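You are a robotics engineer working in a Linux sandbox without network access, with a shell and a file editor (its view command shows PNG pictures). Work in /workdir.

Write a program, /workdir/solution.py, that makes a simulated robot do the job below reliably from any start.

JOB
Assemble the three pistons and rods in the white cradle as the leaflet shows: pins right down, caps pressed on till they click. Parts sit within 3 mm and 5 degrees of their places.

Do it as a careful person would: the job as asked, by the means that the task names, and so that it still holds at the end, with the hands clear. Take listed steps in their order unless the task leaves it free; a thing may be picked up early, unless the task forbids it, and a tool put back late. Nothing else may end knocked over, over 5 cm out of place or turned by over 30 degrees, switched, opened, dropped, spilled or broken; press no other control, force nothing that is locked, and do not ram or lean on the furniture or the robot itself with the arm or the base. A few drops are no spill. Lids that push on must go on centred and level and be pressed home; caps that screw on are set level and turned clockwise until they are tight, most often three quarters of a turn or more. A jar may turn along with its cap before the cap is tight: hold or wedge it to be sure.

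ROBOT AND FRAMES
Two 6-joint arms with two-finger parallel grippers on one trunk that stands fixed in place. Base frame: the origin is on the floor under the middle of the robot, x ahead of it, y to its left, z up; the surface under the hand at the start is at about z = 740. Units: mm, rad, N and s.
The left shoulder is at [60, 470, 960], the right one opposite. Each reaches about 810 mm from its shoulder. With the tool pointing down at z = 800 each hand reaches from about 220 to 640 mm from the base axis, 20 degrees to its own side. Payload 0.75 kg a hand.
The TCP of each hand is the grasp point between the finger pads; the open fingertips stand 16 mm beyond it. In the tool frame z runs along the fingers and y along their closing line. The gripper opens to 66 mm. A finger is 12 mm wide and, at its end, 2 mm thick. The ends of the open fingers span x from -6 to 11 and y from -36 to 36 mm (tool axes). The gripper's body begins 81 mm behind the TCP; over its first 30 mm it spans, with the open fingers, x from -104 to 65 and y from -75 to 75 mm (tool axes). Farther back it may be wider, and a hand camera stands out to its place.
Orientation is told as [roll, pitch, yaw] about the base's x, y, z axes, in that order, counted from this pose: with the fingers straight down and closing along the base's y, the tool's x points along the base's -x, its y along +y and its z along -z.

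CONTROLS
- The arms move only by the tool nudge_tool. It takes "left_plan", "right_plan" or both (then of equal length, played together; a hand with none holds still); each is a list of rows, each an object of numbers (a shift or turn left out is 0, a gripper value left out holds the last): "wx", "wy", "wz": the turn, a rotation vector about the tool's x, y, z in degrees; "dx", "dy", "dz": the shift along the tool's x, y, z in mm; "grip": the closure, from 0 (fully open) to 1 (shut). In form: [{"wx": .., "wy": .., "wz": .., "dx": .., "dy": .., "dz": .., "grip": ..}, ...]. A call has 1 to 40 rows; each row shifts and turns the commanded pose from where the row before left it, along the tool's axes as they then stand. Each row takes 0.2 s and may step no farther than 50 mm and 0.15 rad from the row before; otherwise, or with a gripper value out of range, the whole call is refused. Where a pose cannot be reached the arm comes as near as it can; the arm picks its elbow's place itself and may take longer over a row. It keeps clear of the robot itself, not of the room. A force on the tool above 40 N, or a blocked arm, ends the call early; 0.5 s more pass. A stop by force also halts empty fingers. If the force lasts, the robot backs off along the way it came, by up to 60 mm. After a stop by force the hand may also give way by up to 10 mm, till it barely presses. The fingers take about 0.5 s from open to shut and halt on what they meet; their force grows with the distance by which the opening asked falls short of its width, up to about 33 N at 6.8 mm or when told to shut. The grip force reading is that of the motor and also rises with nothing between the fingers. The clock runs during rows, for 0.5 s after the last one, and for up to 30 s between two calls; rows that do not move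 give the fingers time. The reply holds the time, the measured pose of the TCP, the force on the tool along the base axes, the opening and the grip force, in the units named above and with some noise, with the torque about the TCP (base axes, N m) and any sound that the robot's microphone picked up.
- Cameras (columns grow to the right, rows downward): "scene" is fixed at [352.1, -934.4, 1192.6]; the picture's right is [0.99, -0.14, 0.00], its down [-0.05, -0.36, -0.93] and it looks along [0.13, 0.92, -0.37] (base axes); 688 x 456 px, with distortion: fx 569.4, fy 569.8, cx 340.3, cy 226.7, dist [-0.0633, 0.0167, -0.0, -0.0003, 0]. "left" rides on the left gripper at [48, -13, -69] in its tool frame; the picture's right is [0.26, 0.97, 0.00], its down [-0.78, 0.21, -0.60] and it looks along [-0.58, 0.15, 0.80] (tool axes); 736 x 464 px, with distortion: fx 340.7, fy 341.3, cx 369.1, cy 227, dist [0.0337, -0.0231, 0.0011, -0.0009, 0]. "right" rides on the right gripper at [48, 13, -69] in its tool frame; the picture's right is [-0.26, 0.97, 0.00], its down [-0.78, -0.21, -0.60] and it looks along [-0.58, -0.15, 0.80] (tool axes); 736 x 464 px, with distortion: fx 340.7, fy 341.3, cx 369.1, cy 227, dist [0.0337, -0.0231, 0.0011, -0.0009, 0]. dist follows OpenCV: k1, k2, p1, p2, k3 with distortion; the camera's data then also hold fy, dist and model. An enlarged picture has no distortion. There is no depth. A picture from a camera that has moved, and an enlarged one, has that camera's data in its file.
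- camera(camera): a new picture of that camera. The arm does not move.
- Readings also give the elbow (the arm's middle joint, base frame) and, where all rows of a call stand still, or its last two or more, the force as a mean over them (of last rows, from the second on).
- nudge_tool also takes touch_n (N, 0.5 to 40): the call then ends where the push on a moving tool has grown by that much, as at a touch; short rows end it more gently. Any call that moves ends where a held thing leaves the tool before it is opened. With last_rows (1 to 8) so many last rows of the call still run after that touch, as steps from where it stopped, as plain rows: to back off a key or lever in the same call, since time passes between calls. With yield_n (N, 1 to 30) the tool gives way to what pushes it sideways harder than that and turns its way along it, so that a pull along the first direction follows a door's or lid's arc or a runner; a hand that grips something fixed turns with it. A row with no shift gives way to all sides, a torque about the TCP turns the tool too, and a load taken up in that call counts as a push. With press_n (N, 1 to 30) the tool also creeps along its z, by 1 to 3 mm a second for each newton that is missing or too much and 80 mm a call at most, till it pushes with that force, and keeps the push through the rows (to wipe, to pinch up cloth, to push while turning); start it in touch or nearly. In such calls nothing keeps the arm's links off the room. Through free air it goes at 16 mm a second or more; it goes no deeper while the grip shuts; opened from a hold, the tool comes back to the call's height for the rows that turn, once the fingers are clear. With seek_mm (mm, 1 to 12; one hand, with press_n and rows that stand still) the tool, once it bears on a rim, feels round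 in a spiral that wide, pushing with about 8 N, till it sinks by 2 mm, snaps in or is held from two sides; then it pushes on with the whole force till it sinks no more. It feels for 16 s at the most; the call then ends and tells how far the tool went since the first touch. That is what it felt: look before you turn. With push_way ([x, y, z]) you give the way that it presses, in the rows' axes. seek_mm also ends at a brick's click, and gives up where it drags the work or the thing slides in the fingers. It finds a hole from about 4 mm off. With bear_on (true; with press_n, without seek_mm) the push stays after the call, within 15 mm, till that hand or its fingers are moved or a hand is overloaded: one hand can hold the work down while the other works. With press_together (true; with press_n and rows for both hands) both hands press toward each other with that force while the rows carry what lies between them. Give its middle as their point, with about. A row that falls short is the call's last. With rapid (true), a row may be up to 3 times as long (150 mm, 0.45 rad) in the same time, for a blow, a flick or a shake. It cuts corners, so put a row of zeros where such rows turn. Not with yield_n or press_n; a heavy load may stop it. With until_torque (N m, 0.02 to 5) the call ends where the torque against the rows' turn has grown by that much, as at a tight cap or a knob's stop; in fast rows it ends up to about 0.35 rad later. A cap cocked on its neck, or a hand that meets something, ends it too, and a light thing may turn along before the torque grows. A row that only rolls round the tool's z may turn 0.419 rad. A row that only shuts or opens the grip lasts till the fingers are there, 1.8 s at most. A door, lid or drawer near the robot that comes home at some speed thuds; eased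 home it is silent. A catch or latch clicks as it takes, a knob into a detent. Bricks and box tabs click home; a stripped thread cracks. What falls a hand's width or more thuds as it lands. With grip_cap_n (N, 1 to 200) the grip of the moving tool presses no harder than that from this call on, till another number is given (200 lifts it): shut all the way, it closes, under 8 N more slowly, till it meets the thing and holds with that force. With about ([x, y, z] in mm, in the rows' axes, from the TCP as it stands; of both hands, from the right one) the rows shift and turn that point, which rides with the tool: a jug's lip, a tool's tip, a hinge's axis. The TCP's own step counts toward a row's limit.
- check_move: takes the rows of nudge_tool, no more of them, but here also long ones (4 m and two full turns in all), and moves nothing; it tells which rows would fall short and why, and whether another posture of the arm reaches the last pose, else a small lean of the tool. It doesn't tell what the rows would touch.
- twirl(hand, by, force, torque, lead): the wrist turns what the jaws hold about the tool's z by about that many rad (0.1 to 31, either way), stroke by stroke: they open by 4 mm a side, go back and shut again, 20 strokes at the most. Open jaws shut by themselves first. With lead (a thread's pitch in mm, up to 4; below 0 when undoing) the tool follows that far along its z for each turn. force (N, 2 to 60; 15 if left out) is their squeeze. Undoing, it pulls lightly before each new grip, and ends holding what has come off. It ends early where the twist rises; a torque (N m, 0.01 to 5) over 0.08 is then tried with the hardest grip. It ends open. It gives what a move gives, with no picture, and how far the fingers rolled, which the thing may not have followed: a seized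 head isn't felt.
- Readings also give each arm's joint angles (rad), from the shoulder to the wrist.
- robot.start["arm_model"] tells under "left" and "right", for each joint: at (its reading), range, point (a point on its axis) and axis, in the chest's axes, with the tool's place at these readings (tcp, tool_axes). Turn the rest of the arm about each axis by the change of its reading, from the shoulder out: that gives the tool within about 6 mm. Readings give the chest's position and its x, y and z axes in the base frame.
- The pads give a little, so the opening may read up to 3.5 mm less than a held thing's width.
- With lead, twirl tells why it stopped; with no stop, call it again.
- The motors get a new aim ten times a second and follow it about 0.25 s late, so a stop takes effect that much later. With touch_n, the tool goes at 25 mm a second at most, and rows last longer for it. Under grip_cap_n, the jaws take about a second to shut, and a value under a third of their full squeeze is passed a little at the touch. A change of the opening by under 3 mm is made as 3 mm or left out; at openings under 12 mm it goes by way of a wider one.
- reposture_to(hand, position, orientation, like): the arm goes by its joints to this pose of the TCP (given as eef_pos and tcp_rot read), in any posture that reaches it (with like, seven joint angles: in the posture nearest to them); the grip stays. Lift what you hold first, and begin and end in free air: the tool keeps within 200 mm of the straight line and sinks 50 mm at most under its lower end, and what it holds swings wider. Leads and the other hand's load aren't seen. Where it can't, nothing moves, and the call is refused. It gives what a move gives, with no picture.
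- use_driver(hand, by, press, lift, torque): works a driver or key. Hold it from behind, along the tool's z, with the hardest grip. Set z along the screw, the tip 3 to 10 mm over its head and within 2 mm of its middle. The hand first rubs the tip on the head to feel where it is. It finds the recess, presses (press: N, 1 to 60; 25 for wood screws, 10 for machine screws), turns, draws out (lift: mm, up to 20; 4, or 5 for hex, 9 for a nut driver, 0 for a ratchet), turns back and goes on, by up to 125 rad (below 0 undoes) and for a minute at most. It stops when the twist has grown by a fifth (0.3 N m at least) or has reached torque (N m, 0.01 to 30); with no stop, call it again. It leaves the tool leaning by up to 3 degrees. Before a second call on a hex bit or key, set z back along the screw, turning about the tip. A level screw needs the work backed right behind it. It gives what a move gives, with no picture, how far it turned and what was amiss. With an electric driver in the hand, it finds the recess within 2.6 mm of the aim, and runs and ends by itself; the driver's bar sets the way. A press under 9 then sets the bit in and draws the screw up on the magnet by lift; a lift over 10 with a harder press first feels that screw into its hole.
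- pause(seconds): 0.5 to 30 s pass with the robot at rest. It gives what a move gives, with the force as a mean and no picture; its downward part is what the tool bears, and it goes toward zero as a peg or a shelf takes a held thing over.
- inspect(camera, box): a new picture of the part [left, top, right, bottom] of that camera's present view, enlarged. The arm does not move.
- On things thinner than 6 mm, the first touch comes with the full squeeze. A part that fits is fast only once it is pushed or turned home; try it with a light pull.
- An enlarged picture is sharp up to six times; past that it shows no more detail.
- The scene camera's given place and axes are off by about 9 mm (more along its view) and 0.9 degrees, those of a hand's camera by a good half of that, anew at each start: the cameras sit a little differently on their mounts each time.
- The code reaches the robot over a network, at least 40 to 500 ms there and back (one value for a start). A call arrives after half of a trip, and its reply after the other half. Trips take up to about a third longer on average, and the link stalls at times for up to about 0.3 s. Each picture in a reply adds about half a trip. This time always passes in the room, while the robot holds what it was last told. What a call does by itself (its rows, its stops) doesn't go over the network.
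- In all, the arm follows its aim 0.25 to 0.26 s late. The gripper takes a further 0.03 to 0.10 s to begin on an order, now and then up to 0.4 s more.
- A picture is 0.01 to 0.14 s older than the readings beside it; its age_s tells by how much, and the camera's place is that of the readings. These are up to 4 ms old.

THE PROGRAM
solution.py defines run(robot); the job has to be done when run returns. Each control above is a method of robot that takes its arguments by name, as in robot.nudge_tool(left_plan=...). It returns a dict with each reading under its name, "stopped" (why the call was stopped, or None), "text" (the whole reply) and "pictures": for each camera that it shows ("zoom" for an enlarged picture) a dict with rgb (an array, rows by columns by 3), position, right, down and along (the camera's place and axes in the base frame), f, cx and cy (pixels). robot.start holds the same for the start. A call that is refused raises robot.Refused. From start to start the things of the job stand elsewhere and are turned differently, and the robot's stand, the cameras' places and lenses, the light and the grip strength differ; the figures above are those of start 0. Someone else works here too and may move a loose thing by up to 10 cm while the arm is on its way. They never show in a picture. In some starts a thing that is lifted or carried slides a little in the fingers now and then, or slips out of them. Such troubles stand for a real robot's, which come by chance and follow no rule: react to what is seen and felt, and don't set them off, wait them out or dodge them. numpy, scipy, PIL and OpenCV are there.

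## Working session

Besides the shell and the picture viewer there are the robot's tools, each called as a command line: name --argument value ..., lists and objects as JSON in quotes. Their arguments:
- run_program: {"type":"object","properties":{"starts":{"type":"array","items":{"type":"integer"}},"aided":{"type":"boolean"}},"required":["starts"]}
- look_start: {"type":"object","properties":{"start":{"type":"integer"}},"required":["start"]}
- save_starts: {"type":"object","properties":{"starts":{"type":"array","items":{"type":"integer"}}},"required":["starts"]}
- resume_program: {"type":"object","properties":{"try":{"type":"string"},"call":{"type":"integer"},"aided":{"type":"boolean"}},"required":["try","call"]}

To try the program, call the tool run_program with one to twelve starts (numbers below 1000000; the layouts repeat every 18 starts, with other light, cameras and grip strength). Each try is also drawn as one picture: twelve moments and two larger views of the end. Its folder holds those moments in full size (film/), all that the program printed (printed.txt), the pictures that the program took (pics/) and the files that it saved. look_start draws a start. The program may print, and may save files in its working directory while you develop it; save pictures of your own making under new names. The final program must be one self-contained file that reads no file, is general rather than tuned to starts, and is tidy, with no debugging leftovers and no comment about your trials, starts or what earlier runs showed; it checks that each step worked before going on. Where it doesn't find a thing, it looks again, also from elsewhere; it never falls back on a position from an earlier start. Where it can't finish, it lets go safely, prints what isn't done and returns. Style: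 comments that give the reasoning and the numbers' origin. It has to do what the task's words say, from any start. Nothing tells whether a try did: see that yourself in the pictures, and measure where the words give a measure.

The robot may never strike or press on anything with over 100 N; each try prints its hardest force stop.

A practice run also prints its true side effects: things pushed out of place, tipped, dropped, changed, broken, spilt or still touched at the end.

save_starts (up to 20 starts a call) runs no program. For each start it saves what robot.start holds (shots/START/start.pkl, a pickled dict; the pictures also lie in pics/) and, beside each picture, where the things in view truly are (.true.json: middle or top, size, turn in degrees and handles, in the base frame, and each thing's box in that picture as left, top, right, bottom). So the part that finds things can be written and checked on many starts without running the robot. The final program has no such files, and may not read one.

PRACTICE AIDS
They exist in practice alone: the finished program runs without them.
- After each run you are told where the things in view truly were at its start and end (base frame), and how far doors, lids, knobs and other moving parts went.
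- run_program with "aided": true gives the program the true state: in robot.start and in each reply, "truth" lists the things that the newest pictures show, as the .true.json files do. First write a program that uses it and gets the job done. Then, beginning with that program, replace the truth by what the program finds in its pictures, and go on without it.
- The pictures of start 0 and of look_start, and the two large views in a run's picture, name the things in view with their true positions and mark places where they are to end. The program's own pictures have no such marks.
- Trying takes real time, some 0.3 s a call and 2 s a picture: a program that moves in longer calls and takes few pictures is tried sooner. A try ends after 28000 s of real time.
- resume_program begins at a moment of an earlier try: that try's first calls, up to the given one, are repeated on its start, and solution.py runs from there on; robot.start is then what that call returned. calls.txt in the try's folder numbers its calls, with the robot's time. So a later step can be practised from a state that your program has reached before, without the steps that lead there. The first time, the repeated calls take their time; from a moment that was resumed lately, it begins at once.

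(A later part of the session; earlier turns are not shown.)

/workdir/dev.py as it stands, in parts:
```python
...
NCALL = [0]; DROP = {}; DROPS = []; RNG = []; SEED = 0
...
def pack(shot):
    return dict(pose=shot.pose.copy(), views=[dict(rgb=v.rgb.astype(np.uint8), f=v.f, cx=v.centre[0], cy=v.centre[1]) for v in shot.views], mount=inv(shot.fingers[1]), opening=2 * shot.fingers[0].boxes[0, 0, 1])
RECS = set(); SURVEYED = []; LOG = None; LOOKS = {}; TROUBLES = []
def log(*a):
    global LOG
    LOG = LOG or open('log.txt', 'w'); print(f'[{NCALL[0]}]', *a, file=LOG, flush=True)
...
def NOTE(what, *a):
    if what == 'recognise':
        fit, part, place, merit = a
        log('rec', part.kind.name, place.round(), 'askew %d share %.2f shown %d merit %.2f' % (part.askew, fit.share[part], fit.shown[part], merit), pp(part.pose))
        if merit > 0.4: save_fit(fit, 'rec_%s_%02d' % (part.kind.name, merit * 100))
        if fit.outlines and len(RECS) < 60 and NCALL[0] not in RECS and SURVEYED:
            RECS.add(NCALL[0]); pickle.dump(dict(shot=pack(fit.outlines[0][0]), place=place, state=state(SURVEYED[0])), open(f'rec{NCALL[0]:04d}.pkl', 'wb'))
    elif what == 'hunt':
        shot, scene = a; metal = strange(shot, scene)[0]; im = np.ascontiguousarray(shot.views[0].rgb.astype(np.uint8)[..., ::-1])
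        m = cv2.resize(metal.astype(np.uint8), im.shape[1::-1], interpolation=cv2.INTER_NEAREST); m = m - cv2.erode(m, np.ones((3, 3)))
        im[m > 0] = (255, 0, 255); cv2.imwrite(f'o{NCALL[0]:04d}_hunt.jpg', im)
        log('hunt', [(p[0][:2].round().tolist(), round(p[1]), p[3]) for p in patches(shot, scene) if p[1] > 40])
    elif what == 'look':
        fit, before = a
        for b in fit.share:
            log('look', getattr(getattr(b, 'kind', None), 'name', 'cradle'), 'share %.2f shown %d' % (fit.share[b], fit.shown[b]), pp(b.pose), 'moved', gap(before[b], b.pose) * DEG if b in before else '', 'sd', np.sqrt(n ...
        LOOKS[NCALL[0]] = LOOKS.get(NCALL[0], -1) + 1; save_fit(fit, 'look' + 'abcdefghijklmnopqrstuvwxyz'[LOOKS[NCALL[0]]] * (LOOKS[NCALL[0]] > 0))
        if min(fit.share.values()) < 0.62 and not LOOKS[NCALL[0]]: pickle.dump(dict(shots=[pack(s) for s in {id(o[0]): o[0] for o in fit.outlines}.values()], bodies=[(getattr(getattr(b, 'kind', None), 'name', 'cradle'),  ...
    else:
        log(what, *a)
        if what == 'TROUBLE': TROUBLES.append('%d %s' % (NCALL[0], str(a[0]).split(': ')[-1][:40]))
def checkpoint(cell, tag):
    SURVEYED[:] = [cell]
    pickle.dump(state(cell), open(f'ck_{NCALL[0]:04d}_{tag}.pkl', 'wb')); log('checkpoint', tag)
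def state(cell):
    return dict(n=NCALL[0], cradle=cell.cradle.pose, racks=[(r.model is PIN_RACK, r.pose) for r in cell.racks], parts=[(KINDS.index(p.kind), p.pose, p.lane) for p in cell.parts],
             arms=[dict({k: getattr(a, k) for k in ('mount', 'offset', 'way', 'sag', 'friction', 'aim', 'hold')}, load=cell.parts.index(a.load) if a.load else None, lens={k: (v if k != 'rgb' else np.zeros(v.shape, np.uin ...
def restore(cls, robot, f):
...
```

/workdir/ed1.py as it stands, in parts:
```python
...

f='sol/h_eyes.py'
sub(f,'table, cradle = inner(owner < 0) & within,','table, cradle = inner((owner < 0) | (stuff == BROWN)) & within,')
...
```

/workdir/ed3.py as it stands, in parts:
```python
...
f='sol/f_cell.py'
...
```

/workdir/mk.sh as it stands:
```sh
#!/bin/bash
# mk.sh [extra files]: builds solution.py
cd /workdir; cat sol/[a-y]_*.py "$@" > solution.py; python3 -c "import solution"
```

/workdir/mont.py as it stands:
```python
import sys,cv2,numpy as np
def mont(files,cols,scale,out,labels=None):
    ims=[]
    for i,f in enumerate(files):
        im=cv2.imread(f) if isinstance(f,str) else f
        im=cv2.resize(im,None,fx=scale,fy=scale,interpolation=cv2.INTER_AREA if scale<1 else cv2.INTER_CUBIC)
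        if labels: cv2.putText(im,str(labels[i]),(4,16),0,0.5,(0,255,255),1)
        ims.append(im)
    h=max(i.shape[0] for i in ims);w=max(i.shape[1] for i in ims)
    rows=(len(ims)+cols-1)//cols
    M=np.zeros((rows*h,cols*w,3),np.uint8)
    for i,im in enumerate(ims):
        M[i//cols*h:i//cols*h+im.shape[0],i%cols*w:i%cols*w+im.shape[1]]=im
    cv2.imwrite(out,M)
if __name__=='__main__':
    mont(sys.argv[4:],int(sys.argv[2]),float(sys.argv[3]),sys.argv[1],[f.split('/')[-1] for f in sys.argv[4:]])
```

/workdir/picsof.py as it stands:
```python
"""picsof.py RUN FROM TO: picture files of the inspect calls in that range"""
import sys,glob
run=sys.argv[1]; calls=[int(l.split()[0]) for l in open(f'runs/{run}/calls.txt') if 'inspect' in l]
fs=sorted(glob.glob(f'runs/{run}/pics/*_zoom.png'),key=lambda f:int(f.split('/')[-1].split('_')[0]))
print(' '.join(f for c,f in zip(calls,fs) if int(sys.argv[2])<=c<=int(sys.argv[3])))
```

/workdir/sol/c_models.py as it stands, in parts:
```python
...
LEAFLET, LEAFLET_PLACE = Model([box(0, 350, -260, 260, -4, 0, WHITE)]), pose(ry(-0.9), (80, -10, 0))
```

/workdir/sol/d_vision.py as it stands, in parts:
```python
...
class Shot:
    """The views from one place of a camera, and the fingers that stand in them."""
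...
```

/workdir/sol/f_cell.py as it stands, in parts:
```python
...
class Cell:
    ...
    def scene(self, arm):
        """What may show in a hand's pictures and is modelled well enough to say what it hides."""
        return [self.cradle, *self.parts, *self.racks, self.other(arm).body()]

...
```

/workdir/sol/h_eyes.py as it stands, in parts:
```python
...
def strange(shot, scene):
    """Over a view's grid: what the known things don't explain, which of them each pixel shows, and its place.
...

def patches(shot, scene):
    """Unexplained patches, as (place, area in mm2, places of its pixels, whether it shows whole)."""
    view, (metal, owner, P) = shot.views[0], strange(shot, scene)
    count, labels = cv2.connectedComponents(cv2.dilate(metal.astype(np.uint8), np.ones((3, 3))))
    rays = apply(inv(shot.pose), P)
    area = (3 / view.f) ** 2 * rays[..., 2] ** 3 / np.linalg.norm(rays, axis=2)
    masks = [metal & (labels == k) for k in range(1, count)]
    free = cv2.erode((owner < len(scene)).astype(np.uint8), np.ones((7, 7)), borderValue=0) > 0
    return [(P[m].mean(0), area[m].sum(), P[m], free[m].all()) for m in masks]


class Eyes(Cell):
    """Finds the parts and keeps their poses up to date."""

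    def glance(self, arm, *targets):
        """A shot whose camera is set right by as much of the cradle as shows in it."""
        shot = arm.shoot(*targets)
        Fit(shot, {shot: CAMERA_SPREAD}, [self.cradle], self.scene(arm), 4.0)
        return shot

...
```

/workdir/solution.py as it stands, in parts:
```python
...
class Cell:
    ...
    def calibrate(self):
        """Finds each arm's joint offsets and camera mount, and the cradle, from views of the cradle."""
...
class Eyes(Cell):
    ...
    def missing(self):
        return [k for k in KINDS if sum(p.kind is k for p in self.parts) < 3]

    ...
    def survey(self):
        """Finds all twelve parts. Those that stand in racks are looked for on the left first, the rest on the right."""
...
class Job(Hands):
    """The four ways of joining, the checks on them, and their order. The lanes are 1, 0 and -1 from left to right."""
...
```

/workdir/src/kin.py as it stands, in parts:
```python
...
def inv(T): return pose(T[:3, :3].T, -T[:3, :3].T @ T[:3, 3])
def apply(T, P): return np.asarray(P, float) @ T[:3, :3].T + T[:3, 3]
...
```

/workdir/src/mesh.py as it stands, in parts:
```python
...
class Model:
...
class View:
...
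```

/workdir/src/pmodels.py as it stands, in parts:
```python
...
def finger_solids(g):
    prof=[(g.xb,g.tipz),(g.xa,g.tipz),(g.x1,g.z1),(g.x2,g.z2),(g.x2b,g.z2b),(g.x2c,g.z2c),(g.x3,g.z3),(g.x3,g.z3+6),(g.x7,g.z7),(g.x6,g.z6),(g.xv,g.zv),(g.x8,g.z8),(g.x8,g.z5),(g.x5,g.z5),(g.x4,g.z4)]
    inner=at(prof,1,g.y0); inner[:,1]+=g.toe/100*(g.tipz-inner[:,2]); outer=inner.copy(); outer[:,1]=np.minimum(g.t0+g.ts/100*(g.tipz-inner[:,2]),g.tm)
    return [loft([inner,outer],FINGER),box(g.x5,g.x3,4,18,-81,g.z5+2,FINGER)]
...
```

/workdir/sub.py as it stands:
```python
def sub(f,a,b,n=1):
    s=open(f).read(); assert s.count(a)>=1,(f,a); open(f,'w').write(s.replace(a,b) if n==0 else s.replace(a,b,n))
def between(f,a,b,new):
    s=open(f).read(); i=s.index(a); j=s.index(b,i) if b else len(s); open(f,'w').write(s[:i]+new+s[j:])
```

View /tmp/m.png

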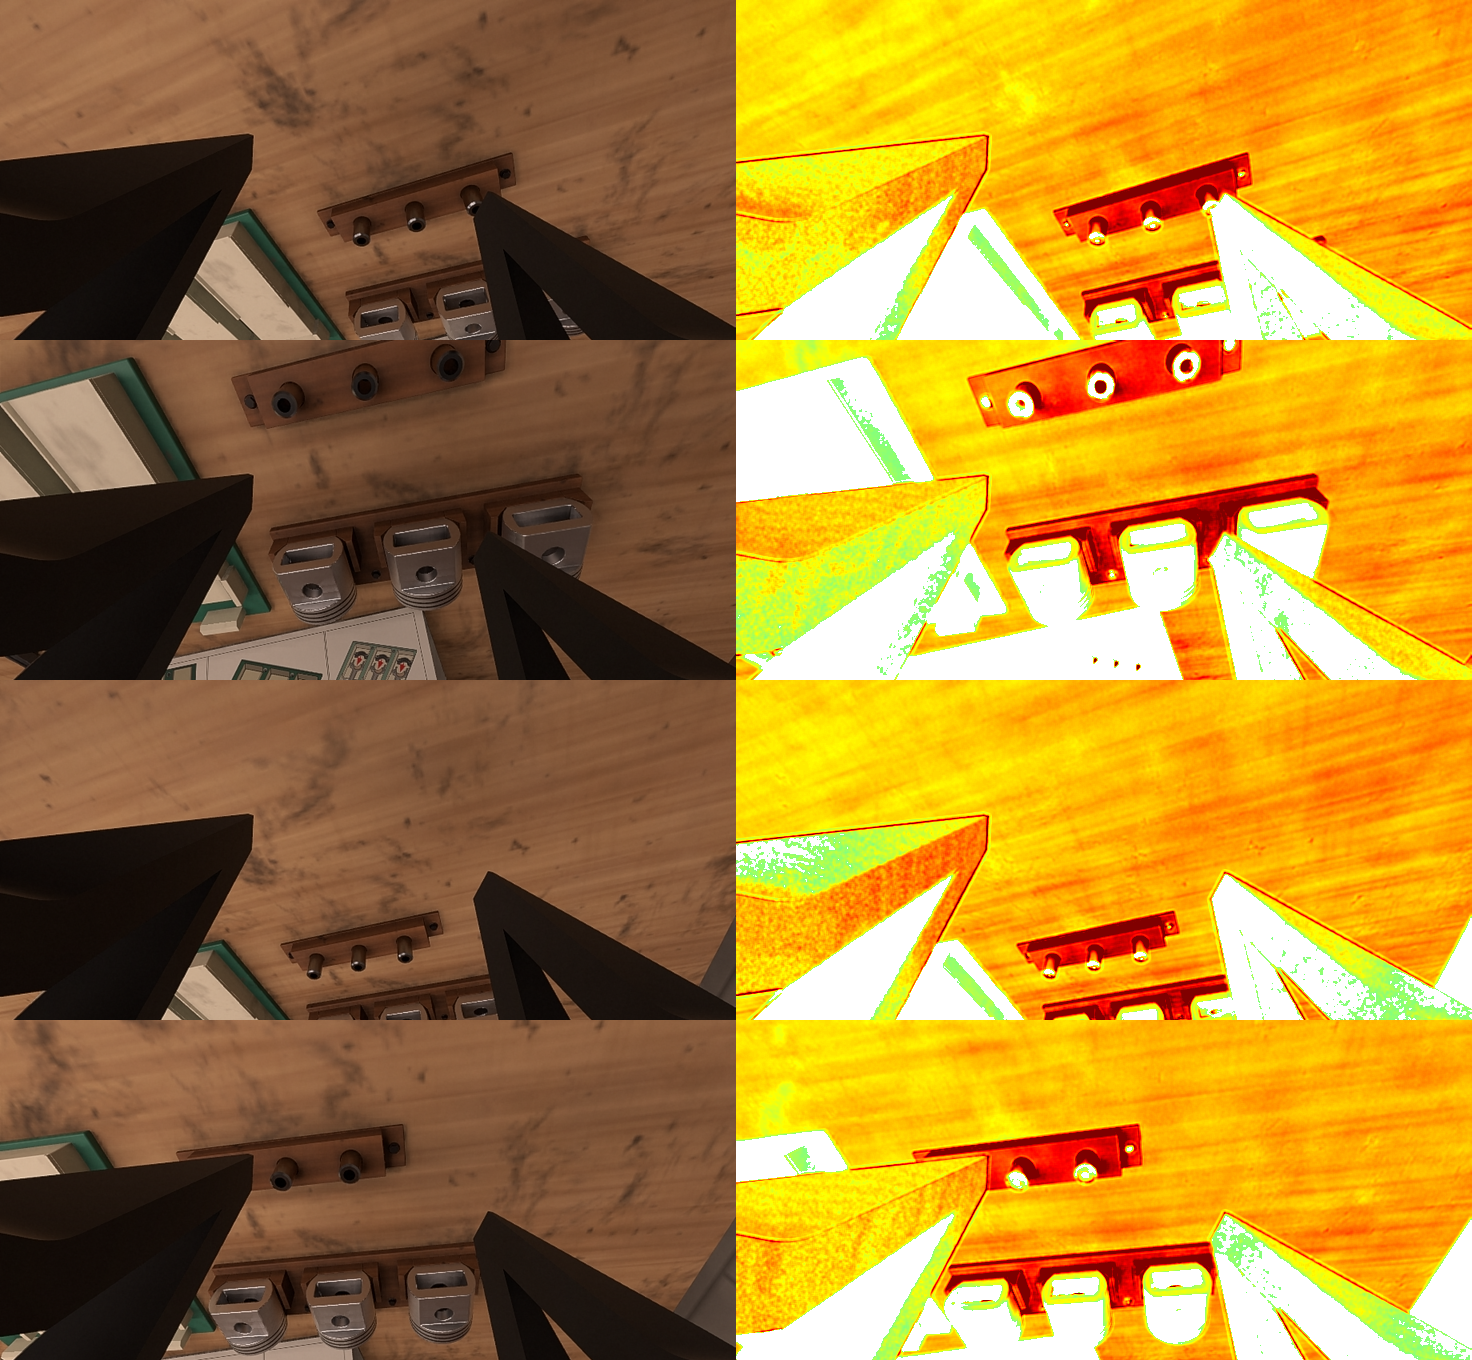

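View /tmp/m2.png

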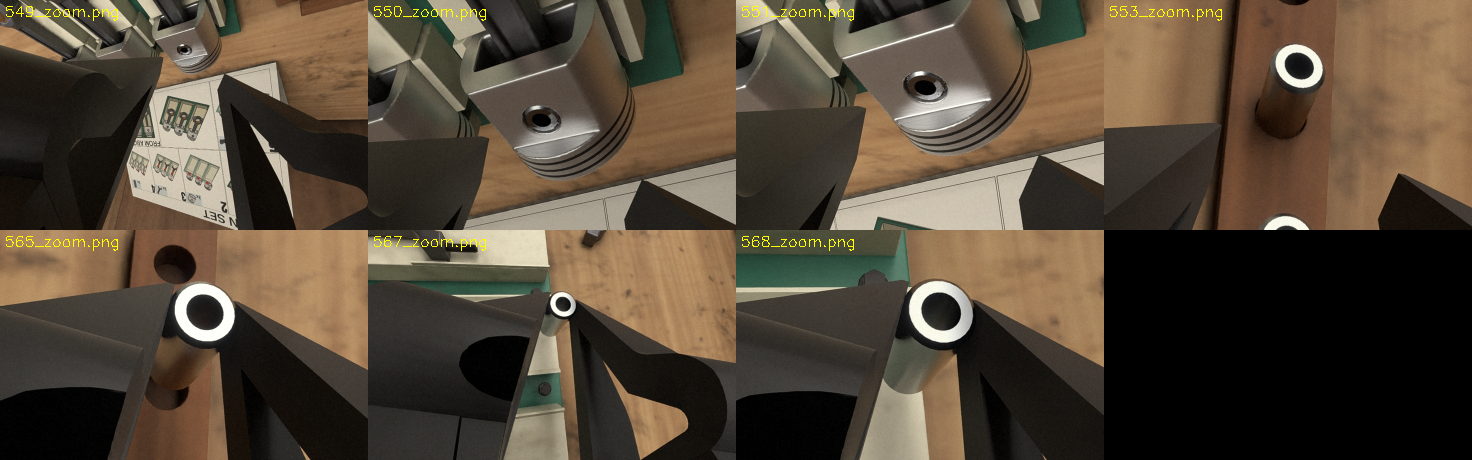

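```bash
cd /workdir && cat > exp6.py <<'E'
def run(robot):
    job=Job(robot); job.calibrate(); SURVEYED[:]=[job]; n=NCALL[0]; t=job.reading['t']; job.survey(); checkpoint(job,'survey')
    print('survey calls',NCALL[0]-n,'s',round(job.reading['t']-t),'missing',[k.name for k in job.missing()])
E
python3 - <<'E'
from sub import *
sub('dev.py',"        log('hunt', [","        if SURVEYED and len(RECS) < 60: pickle.dump(dict(shot=pack(shot), state=state(SURVEYED[0])), open(f'hunt{NCALL[0]:04d}.pkl', 'wb'))\n        log('hunt', [")
E
./mk.sh dev.py exp6.py; cat sol/f_*.py | grep -n -i "leaflet" ; grep -n -i leaflet sol/*.py
```

```text
15:    # The leaflet's drawings are green too, but seem to lie farther off than any place that an arm can reach.
31:        self.cradle = self.leaflet = None
53:        return [b for b in (self.cradle, self.leaflet, TRUNK, *self.racks, *self.parts) if b and b is not but]
62:        self.leaflet = Body(LEAFLET, T @ LEAFLET_PLACE)
sol/a_geometry.py:1:"""Assembles three pistons and rods in the white cradle, in the leaflet's order: pistons, rods, pins, caps.
sol/c_models.py:103:# The leaflet leans back at about 50 degrees, just behind the cradle.
sol/c_models.py:104:LEAFLET, LEAFLET_PLACE = Model([box(0, 350, -260, 260, -4, 0, WHITE)]), pose(ry(-0.9), (80, -10, 0))
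sol/f_cell.py:15:    # The leaflet's drawings are green too, but seem to lie farther off than any place that an arm can reach.
sol/f_cell.py:31:        self.cradle = self.leaflet = None
sol/f_cell.py:53:        return [b for b in (self.cradle, self.leaflet, TRUNK, *self.racks, *self.parts) if b and b is not but]
sol/f_cell.py:62:        self.leaflet = Body(LEAFLET, T @ LEAFLET_PLACE)
sol/j_job.py:373:        """In the leaflet's order. The middle piston goes first, as it needs most room for the hand; after that the
```

run_program --starts '[209]'

```text
start 209: the program ran to its end; ended at 153 s after 108 calls; force stops 0; side effects: none; picture: runs/068_start209/film.png
truly, at the start (base frame, mm): piston middle [627.0, 345.0, 779.0], turned -90.0 degrees; connecting rod middle [674.0, -246.0, 748.0], turned -80.0 degrees; gudgeon pin middle [492.0, 284.0, 763.0], turned -90.0 degrees; piston middle [626.0, 255.0, 779.0], turned -90.0 degrees; connecting rod middle [595.0, -348.0, 748.0], turned -87.0 degrees; gudgeon pin middle [492.0, 236.0, 763.0], turned -90.0 degrees; piston middle [625.0, 165.0, 779.0], turned -90.0 degrees; connecting rod middle [582.0, -432.0, 748.0], turned -87.0 degrees; gudgeon pin middle [491.0, 188.0, 763.0], turned -90.0 degrees; big-end cap middle [411.0, -244.0, 748.0], turned -78.0 degrees; big-end cap middle [418.0, -361.0, 748.0], turned -67.0 degrees; big-end cap middle [468.0, -465.0, 748.0], turned -71.0 degrees
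truly, at the end (base frame, mm): piston middle [627.0, 345.0, 779.0], turned -90.0 degrees; connecting rod middle [674.0, -246.0, 748.0], turned -80.0 degrees; gudgeon pin middle [492.0, 284.0, 763.0], turned -90.0 degrees; piston middle [626.0, 255.0, 779.0], turned -90.0 degrees; connecting rod middle [595.0, -348.0, 748.0], turned -87.0 degrees; gudgeon pin middle [492.0, 236.0, 763.0], turned -90.0 degrees; piston middle [625.0, 165.0, 779.0], turned -90.0 degrees; connecting rod middle [582.0, -432.0, 748.0], turned -87.0 degrees; gudgeon pin middle [491.0, 188.0, 763.0], turned -90.0 degrees; big-end cap middle [411.0, -244.0, 748.0], turned -78.0 degrees; big-end cap middle [418.0, -361.0, 748.0], turned -67.0 degrees; big-end cap middle [468.0, -465.0, 748.0], turned -71.0 degrees
survey calls 64 s 77 missing ['piston']
```

```bash
cd /workdir && grep -n "hunt\|merit 0.[5-9]" runs/068_start209/log.txt | cut -c1-330 | sed -n 10,36p; python3 mont.py /tmp/m.png 3 0.7 $(ls runs/068_start209/*hunt.jpg | sed -n 5,13p); sed -n 95,125p sol/c_models.py; sed -n 45,66p sol/f_cell.py
```

```text
12:[51] rec rod [ 578. -345.  755.] askew 0 share 0.69 shown 766 merit 0.69 [ 550.  -348.4  746.2] [0.1 0.2 2.7]
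13:[51] rec rod [ 578. -345.  755.] askew 0 share 0.70 shown 768 merit 0.70 [ 550.  -348.5  746.1] [0.1 0.2 2.7]
17:[52] rec rod [ 669. -245.  755.] askew 0 share 0.80 shown 750 merit 0.80 [ 629.6 -252.4  747.5] [-0.1 -0.1 10. ]
18:[52] rec rod [ 669. -245.  755.] askew 0 share 0.80 shown 748 merit 0.80 [ 629.7 -252.4  747.4] [-0.1 -0.1 10. ]
19:[52] rec rod [ 669. -245.  755.] askew 0 share 0.80 shown 748 merit 0.80 [ 629.7 -252.4  747.4] [-0.1 -0.1 10. ]
23:[53] rec rod [ 575. -429.  755.] askew 0 share 0.75 shown 898 merit 0.75 [ 536.9 -432.7  746.8] [0.2 0.1 2.5]
24:[53] rec rod [ 575. -429.  755.] askew 0 share 0.75 shown 891 merit 0.75 [ 536.8 -432.5  747.1] [0.2 0.2 2.4]
25:[53] rec rod [ 575. -429.  755.] askew 0 share 0.75 shown 899 merit 0.75 [ 537.  -432.8  746.7] [0.2 0.  2.5]
26:[55] hunt [([827.0, -160.0], 544, np.True_)]
27:[57] hunt [([465.0, -460.0], 551, np.True_), ([796.0, -135.0], 3603, np.True_)]
28:[58] rec cap [ 465. -460.  755.] askew 0 share 0.76 shown 372 merit 0.76 [ 480.8 -459.9  745.6] [ 0.2  0.2 18.2]
29:[58] rec cap [ 465. -460.  755.] askew 0 share 0.77 shown 374 merit 0.77 [ 480.9 -459.9  745.5] [ 0.2  0.2 18.1]
30:[58] rec cap [ 465. -460.  755.] askew 0 share 0.50 shown 377 merit 0.50 [ 480.  -459.4  747.4] [0.1 0.2 2.1]
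31:[61] hunt [([508.0, 234.0], 65, np.True_), ([507.0, 183.0], 55, np.True_), ([755.0, 96.0], 28961, np.True_)]
32:[62] rec pin [508. 234. 755.] askew 0 share 0.79 shown 161 merit 0.79 [492.2 238.  762.8] [-0.   0.   0.3]
33:[63] rec pin [507. 183. 755.] askew 0 share 0.80 shown 162 merit 0.80 [492.1 190.  762.8] [ 0.  -0.   0.5]
34:[65] hunt [([496.0, 289.0], 118, np.True_), ([631.0, 369.0], 1196, np.True_), ([739.0, 140.0], 31369, np.True_)]
35:[66] rec pin [496. 289. 755.] askew 0 share 0.87 shown 147 merit 0.87 [492.2 286.1 762.8] [-0.  -0.  -0.2]
37:[67] rec piston [631. 369. 755.] askew 0 share 0.74 shown 569 merit 0.74 [601.2 348.1 778.2] [-0.  -0.2 -0.1]
38:[67] rec piston [631. 369. 755.] askew 0 share 0.79 shown 564 merit 0.79 [601.3 348.2 778.1] [ 0.  -0.2 -0.2]
39:[69] hunt [([564.0, 606.0], 2883, np.False_), ([795.0, 236.0], 2999, np.True_)]
43:[72] hunt [([413.0, 608.0], 3044, np.False_), ([749.0, 214.0], 8393, np.True_)]
47:[75] hunt [([607.0, 604.0], 870, np.False_), ([757.0, 92.0], 25947, np.True_)]
48:[77] hunt [([640.0, 603.0], 1349, np.False_), ([740.0, 149.0], 24406, np.True_)]
49:[79] hunt [([734.0, 208.0], 16080, np.True_), ([725.0, 603.0], 1497, np.False_)]
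50:[81] hunt [([643.0, 231.0], 3038, np.False_), ([577.0, 609.0], 2612, np.False_)]
54:[83] rec piston [643. 231. 755.] askew 0 share 0.82 shown 1045 merit 0.82 [600.8 256.8 778.4] [ 0.2 -0.2 -0.2]
                   [SHINY] * 5 + [BLACK], n=24, hollow=True)])
# A piston's or pin's share of its rack, in the part's own axes.
PISTON_RACK = Model(moved(seat(5, BROWN) + [box(-6, 68, -45, 45, -2, 5, BROWN)] + paired([bolt(55.9, 45, 5)]),
                          (0, 0, -AXIS)))
PIN_RACK = Model([box(-15, 15, -24, 24, -19, -5, BROWN), box(-15, 15, -40, 40, -23, -19, BROWN)]
                 + paired([bolt(0, 32, -19)]))
# The robot's trunk, with the 25 mm that the arms keep from it.
TRUNK = Body(Model([box(-150, 195, -600, 600, 0, 860, FINGER)]), np.eye(4))
# The leaflet leans back at about 50 degrees, just behind the cradle.
LEAFLET, LEAFLET_PLACE = Model([box(0, 350, -260, 260, -4, 0, WHITE)]), pose(ry(-0.9), (80, -10, 0))



    def other(self, arm):
        return self.arms[1 - self.arms.index(arm)]

    def nearer(self, place):
        return self.arms[int(place[1] < 0)]

    def things(self, but=None):
        return [b for b in (self.cradle, self.leaflet, TRUNK, *self.racks, *self.parts) if b and b is not but]

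    def scene(self, arm):
        """What may show in a hand's pictures and is modelled well enough to say what it hides."""
        return [self.cradle, *self.parts, *self.racks, self.other(arm).body()]

    def place_cradle(self, T):
        self.cradle = self.cradle or Body(CRADLE, T)
        self.cradle.pose = T
        self.leaflet = Body(LEAFLET, T @ LEAFLET_PLACE)

    # ---------------------------------------------------------------------------------------------------- keeping clear

    def clearance(self, poses, points, bodies, most=25.0):
```

View /tmp/m.png

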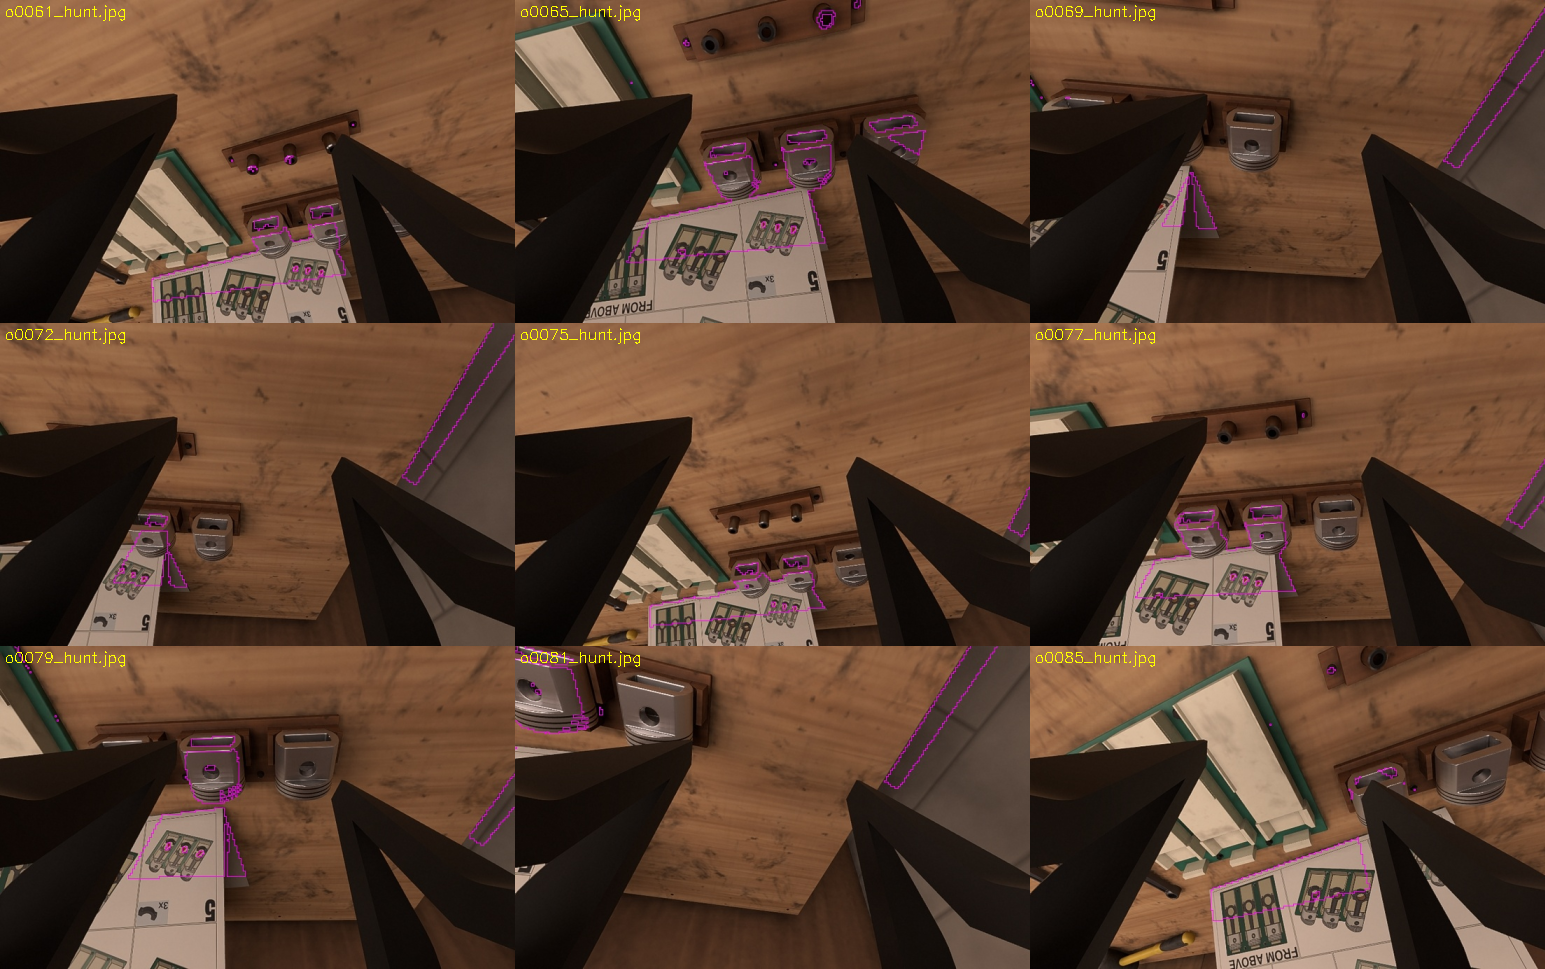

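```bash
cd /workdir && python3 - <<'E'
import json,glob,pickle,numpy as np
L=pickle.load(open('layouts.pkl','rb')); print(type(L), L[0] if not isinstance(L,dict) else list(L.items())[0])
for d in sorted(glob.glob('shots/*'),key=lambda d:int(d.split('/')[1])):
    s=int(d.split('/')[1]); f=glob.glob(d+'/**/*scene*.true.json',recursive=True)
    if not f: print(s,'none'); continue
    t=json.load(open(f[0])); t=t if isinstance(t,list) else t.get('things',t)
    lf=[x for x in t if 'leaflet' in str(x.get('name',x))]
    print(s,lf[:1])
E
grep -h -o "leaflet middle.*" runs/*/printed.txt | head
```

```text
<class 'dict'> (0, (array([610.40845422,  35.57544571]), np.float64(0.12217304763960307), [{'name': 'piston', 'centre': [571.0, 422.0, 779.0], 'size': [58.0, 52.0, 58.0], 'yaw': -83.0, 'tilt': 0, 'foot_top_z': [750.0, 808.0], 'box': [336, 165, 363, 187]}, {'name': 'connecting rod', 'centre': [641.0, -169.0, 748.0], 'size': [55.0, 17.0, 138.0], 'yaw': -83.0, 'tilt': 90, 'foot_top_z': [740.0, 757.0], 'box': [406, 288, 494, 318]}, {'name': 'gudgeon pin', 'centre': [445.0, 344.0, 763.0], 'size': [15.0, 15.0, 38.0], 'yaw': -83.0, 'tilt': 0, 'foot_top_z': [744.0, 781.0], 'box': [298, 186, 305, 198]}, {'name': 'piston', 'centre': [582.0, 332.0, 779.0], 'size': [58.0, 52.0, 58.0], 'yaw': -83.0, 'tilt': 0, 'foot_top_z': [750.0, 808.0], 'box': [346, 174, 375, 199]}, {'name': 'connecting rod', 'centre': [696.0, -252.0, 748.0], 'size': [55.0, 17.0, 138.0], 'yaw': -97.0, 'tilt': 90, 'foot_top_z': [740.0, 757.0], 'box': [456, 311, 554, 341]}, {'name': 'gudgeon pin', 'centre': [451.0, 296.0, 763.0], 'size': [15.0, 15.0, 38.0], 'yaw': -83.0, 'tilt': 0, 'foot_top_z': [744.0, 781.0], 'box': [303, 193, 309, 205]}, {'name': 'piston', 'centre': [593.0, 243.0, 779.0], 'size': [58.0, 52.0, 58.0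], 'yaw': -83.0, 'tilt': 0, 'foot_top_z': [750.0, 808.0], 'box': [357, 186, 387, 212]}, {'name': 'connecting rod', 'centre': [640.0, -374.0, 748.0], 'size': [55.0, 17.0, 138.0], 'yaw': -62.0, 'tilt': 90, 'foot_top_z': [740.0, 757.0], 'box': [452, 354, 543, 414]}, {'name': 'gudgeon pin', 'centre': [457.0, 249.0, 763.0], 'size': [15.0, 15.0, 38.0], 'yaw': -83.0, 'tilt': 0, 'foot_top_z': [744.0, 781.0], 'box': [307, 200, 314, 212]}, {'name': 'big-end cap', 'centre': [388.0, -166.0, 748.0], 'size': [55.0, 17.0, 23.0], 'yaw': -94.0, 'tilt': 90, 'foot_top_z': [740.0, 757.0], 'box': [283, 299, 299, 325]}, {'name': 'big-end cap', 'centre': [579.0, -249.0, 748.0], 'size': [55.0, 17.0, 23.0], 'yaw': -90.0, 'tilt': 90, 'foot_top_z': [740.0, 757.0], 'box': [420, 316, 443, 346]}, {'name': 'big-end cap', 'centre': [518.0, -374.0, 748.0], 'size': [55.0, 17.0, 23.0], 'yaw': -107.0, 'tilt': 90, 'foot_top_z': [740.0, 757.0], 'box': [400, 371, 421, 411]}]))
0 []
1 []
2 []
3 []
4 []
5 []
6 []
7 []
8 []
9 []
10 []
11 []
12 []
13 []
14 []
15 []
16 []
17 []
```

```bash
cd /workdir && python3 - <<'E'
from sub import *
between('sol/h_eyes.py','def patches(shot, scene):','class Eyes(Cell):','''def pieces(mask):
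    count, labels = cv2.connectedComponents(cv2.dilate(mask.astype(np.uint8), np.ones((3, 3))))
    return [mask & (labels == k) for k in range(1, count)]


def patches(shot, scene):
    """Unexplained patches, as (place, area in mm2, places of its pixels, whether it shows whole)."""
    view, (metal, owner, P) = shot.views[0], strange(shot, scene)
    rays = apply(inv(shot.pose), P)
    area = (3 / view.f) ** 2 * rays[..., 2] ** 3 / np.linalg.norm(rays, axis=2)
    free = cv2.erode((owner < len(scene)).astype(np.uint8), np.ones((7, 7)), borderValue=0) > 0
    # What goes on beyond the arms' reach is the leaflet, along with any parts that show against it. They are cut off
    # at the nearest that its foot may be, which seems 15 mm nearer still at the height that P is taken at.
    ahead = apply(inv(scene[0].pose), P)[..., 0] < LEAFLET_PLACE[0, 3] - 15
    return [(P[m].mean(0), area[m].sum(), P[m], m is patch and free[m].all()) for patch in pieces(metal)
            for m in (pieces(patch & ahead) if P[patch][:, 0].max() > 835 else [patch])]


''')
E
sed -n 48,80p sol/h_eyes.py; cat sub.py; ./mk.sh dev.py exp6.py; cat > t58.py <<'E'
import sys,glob; from solution import *; import solution as S
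class R: start={}
for f in sorted(glob.glob(f'runs/{sys.argv[1]}/hunt*.pkl')):
    d=pickle.load(open(f,'rb')); pickle.dump(d['state'],open('/tmp/st.pkl','wb')); job=restore(Job,R,'/tmp/st.pkl'); s=d['shot']
    shot=Shot(s['pose'],[View(v) for v in s['views']],(Model(finger_solids(s['opening'])),inv(s['mount']))); scene=[job.cradle,*job.parts,*job.racks]
    print(f[-8:-4],[(p[0][:2].round().astype(int).tolist(),round(p[1]),int(p[3])) for p in patches(shot,scene) if p[1]>40])
E
python3 t58.py 068_start209
```

```text
        if white.sum() > 100:
            metal |= white & (total < 0.7 * np.median(total[white]))
    # The fingers pass 30 mm from the lens, where the millimetre by which their model is off is 0.04 rad.
    fingers = cv2.dilate((owner == len(scene)).astype(np.uint8), np.ones((2 * int(0.04 * view.f / 3) + 1,) * 2))
    return metal & (fingers == 0), owner, P


def pieces(mask):
    count, labels = cv2.connectedComponents(cv2.dilate(mask.astype(np.uint8), np.ones((3, 3))))
    return [mask & (labels == k) for k in range(1, count)]


def patches(shot, scene):
    """Unexplained patches, as (place, area in mm2, places of its pixels, whether it shows whole)."""
    view, (metal, owner, P) = shot.views[0], strange(shot, scene)
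    rays = apply(inv(shot.pose), P)
    area = (3 / view.f) ** 2 * rays[..., 2] ** 3 / np.linalg.norm(rays, axis=2)
    free = cv2.erode((owner < len(scene)).astype(np.uint8), np.ones((7, 7)), borderValue=0) > 0
    # What goes on beyond the arms' reach is the leaflet, along with any parts that show against it. They are cut off
    # at the nearest that its foot may be, which seems 15 mm nearer still at the height that P is taken at.
    ahead = apply(inv(scene[0].pose), P)[..., 0] < LEAFLET_PLACE[0, 3] - 15
    return [(P[m].mean(0), area[m].sum(), P[m], m is patch and free[m].all()) for patch in pieces(metal)
            for m in (pieces(patch & ahead) if P[patch][:, 0].max() > 835 else [patch])]


class Eyes(Cell):
    """Finds the parts and keeps their poses up to date."""

    def glance(self, arm, *targets):
        """A shot whose camera is set right by as much of the cradle as shows in it."""
        shot = arm.shoot(*targets)
        Fit(shot, {shot: CAMERA_SPREAD}, [self.cradle], self.scene(arm), 4.0)
        return shot
def sub(f,a,b,n=1):
    s=open(f).read(); assert s.count(a)>=1,(f,a); open(f,'w').write(s.replace(a,b) if n==0 else s.replace(a,b,n))
def between(f,a,b,new):
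    s=open(f).read(); i=s.index(a); j=s.index(b,i) if b else len(s); open(f,'w').write(s[:i]+new+s[j:])
0046 [([419, -357], 522, 1), ([462, -448], 284, 0), ([411, -243], 608, 1), ([574, -429], 1418, 1), ([549, -367], 188, 1), ([678, -236], 916, 1), ([657, 212], 2131, 0)]
0050 [([575, -429], 1731, 0), ([578, -345], 1451, 1), ([669, -245], 1684, 1)]
0055 []
0057 [([465, -460], 551, 1)]
0061 [([508, 234], 65, 1), ([507, 183], 55, 1), ([652, 249], 1138, 0), ([653, 158], 1660, 0)]
0065 [([496, 289], 118, 1), ([631, 369], 1196, 1), ([648, 257], 2952, 0), ([647, 154], 2903, 0)]
0069 [([564, 606], 2883, 0)]
0072 [([413, 608], 3044, 0), ([654, 243], 1240, 0)]
0075 [([607, 604], 870, 0), ([649, 252], 1016, 0), ([651, 154], 1253, 0)]
0077 [([640, 603], 1349, 0), ([650, 247], 2111, 0), ([649, 144], 2367, 0)]
0079 [([644, 248], 3523, 0), ([725, 603], 1497, 0)]
0081 [([643, 231], 3038, 0), ([577, 609], 2612, 0)]
0085 [([615, 188], 143, 1), ([619, 146], 68, 1)]
0087 [([736, 244], 495, 0)]
0090 [([654, 203], 1671, 0)]
0092 []
0094 []
0096 []
0098 [([659, 203], 1215, 0)]
0100 []
0102 []
0104 []
0106 [([653, 197], 2369, 0)]
0108 [([653, 195], 1692, 0), ([556, 590], 4065, 0)]
```

```bash
cd /workdir && diff -r sol sol_bak11; ls runs | tail -3; tail -5 solution.py
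```

```text
diff -r sol/h_eyes.py sol_bak11/h_eyes.py
55,59d54
< def pieces(mask):
<     count, labels = cv2.connectedComponents(cv2.dilate(mask.astype(np.uint8), np.ones((3, 3))))
<     return [mask & (labels == k) for k in range(1, count)]
< 
< 
62a58
>     count, labels = cv2.connectedComponents(cv2.dilate(metal.astype(np.uint8), np.ones((3, 3))))
64a61
>     masks = [metal & (labels == k) for k in range(1, count)]
66,70c63
<     # What goes on beyond the arms' reach is the leaflet, along with any parts that show against it. They are cut off
<     # at the nearest that its foot may be, which seems 15 mm nearer still at the height that P is taken at.
<     ahead = apply(inv(scene[0].pose), P)[..., 0] < LEAFLET_PLACE[0, 3] - 15
<     return [(P[m].mean(0), area[m].sum(), P[m], m is patch and free[m].all()) for patch in pieces(metal)
<             for m in (pieces(patch & ahead) if P[patch][:, 0].max() > 835 else [patch])]
---
>     return [(P[m].mean(0), area[m].sum(), P[m], free[m].all()) for m in masks]
067_start212
067_start213
068_start209
    return cell
def desc(G): return 'x%3.0f z%3.0f lean%3.0f roll%3.0f' % (*apply(G, TIP)[::2], np.degrees(np.arctan2(G[0, 2], -G[2, 2])), np.degrees(np.arcsin(G[2, 1]))) + ' spun' * int(G[1, 1] < 0)
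def run(robot):
    job=Job(robot); job.calibrate(); SURVEYED[:]=[job]; n=NCALL[0]; t=job.reading['t']; job.survey(); checkpoint(job,'survey')
    print('survey calls',NCALL[0]-n,'s',round(job.reading['t']-t),'missing',[k.name for k in job.missing()])
```

```bash
cd /workdir; sed -n 366,384p runs/067_start208/calls.txt | tr '\n' ';'; python3 mont.py /tmp/m.png 5 0.4 $(python3 picsof.py 067_start208 352 392) $(python3 picsof.py 067_start207 1085 1092); ls start0/pics; ls pics viz | head -40
```

```text
366 462.6 s nudge_tool;367 463.4 s nudge_tool;368 464.1 s nudge_tool;369 465.1 s nudge_tool;370 466.0 s nudge_tool;371 466.8 s nudge_tool;372 467.6 s nudge_tool;373 468.4 s nudge_tool;374 469.2 s nudge_tool;375 470.2 s nudge_tool;376 472.4 s nudge_tool;377 472.5 s inspect;378 474.4 s nudge_tool;379 475.2 s reposture_to;380 476.8 s nudge_tool;381 478.0 s nudge_tool;382 485.2 s nudge_tool;383 485.3 s inspect;384 496.6 s nudge_tool;000_left.json
000_left.png
000_right.json
000_right.png
000_scene.json
000_scene.png
pics:

viz:
042_16_313.png
042_16_337.png
042_17_106.png
042_17_109.png
042_19_216.png
042_26_241.png
042_26_359.png
042_26_362.png
10_273.png
10_290.png
12_195.png
12_206.png
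12_227.png
12_260.png
12_265.png
12_268.png
12_322.png
13_123.png
3_211.png
3_242.png
3_245.png
3_248.png
3_252.png
3_256.png
5_208.png
9_272.png
9_275.png
9_502.png
9_511.png
m.png
m1.png
m2.png
```

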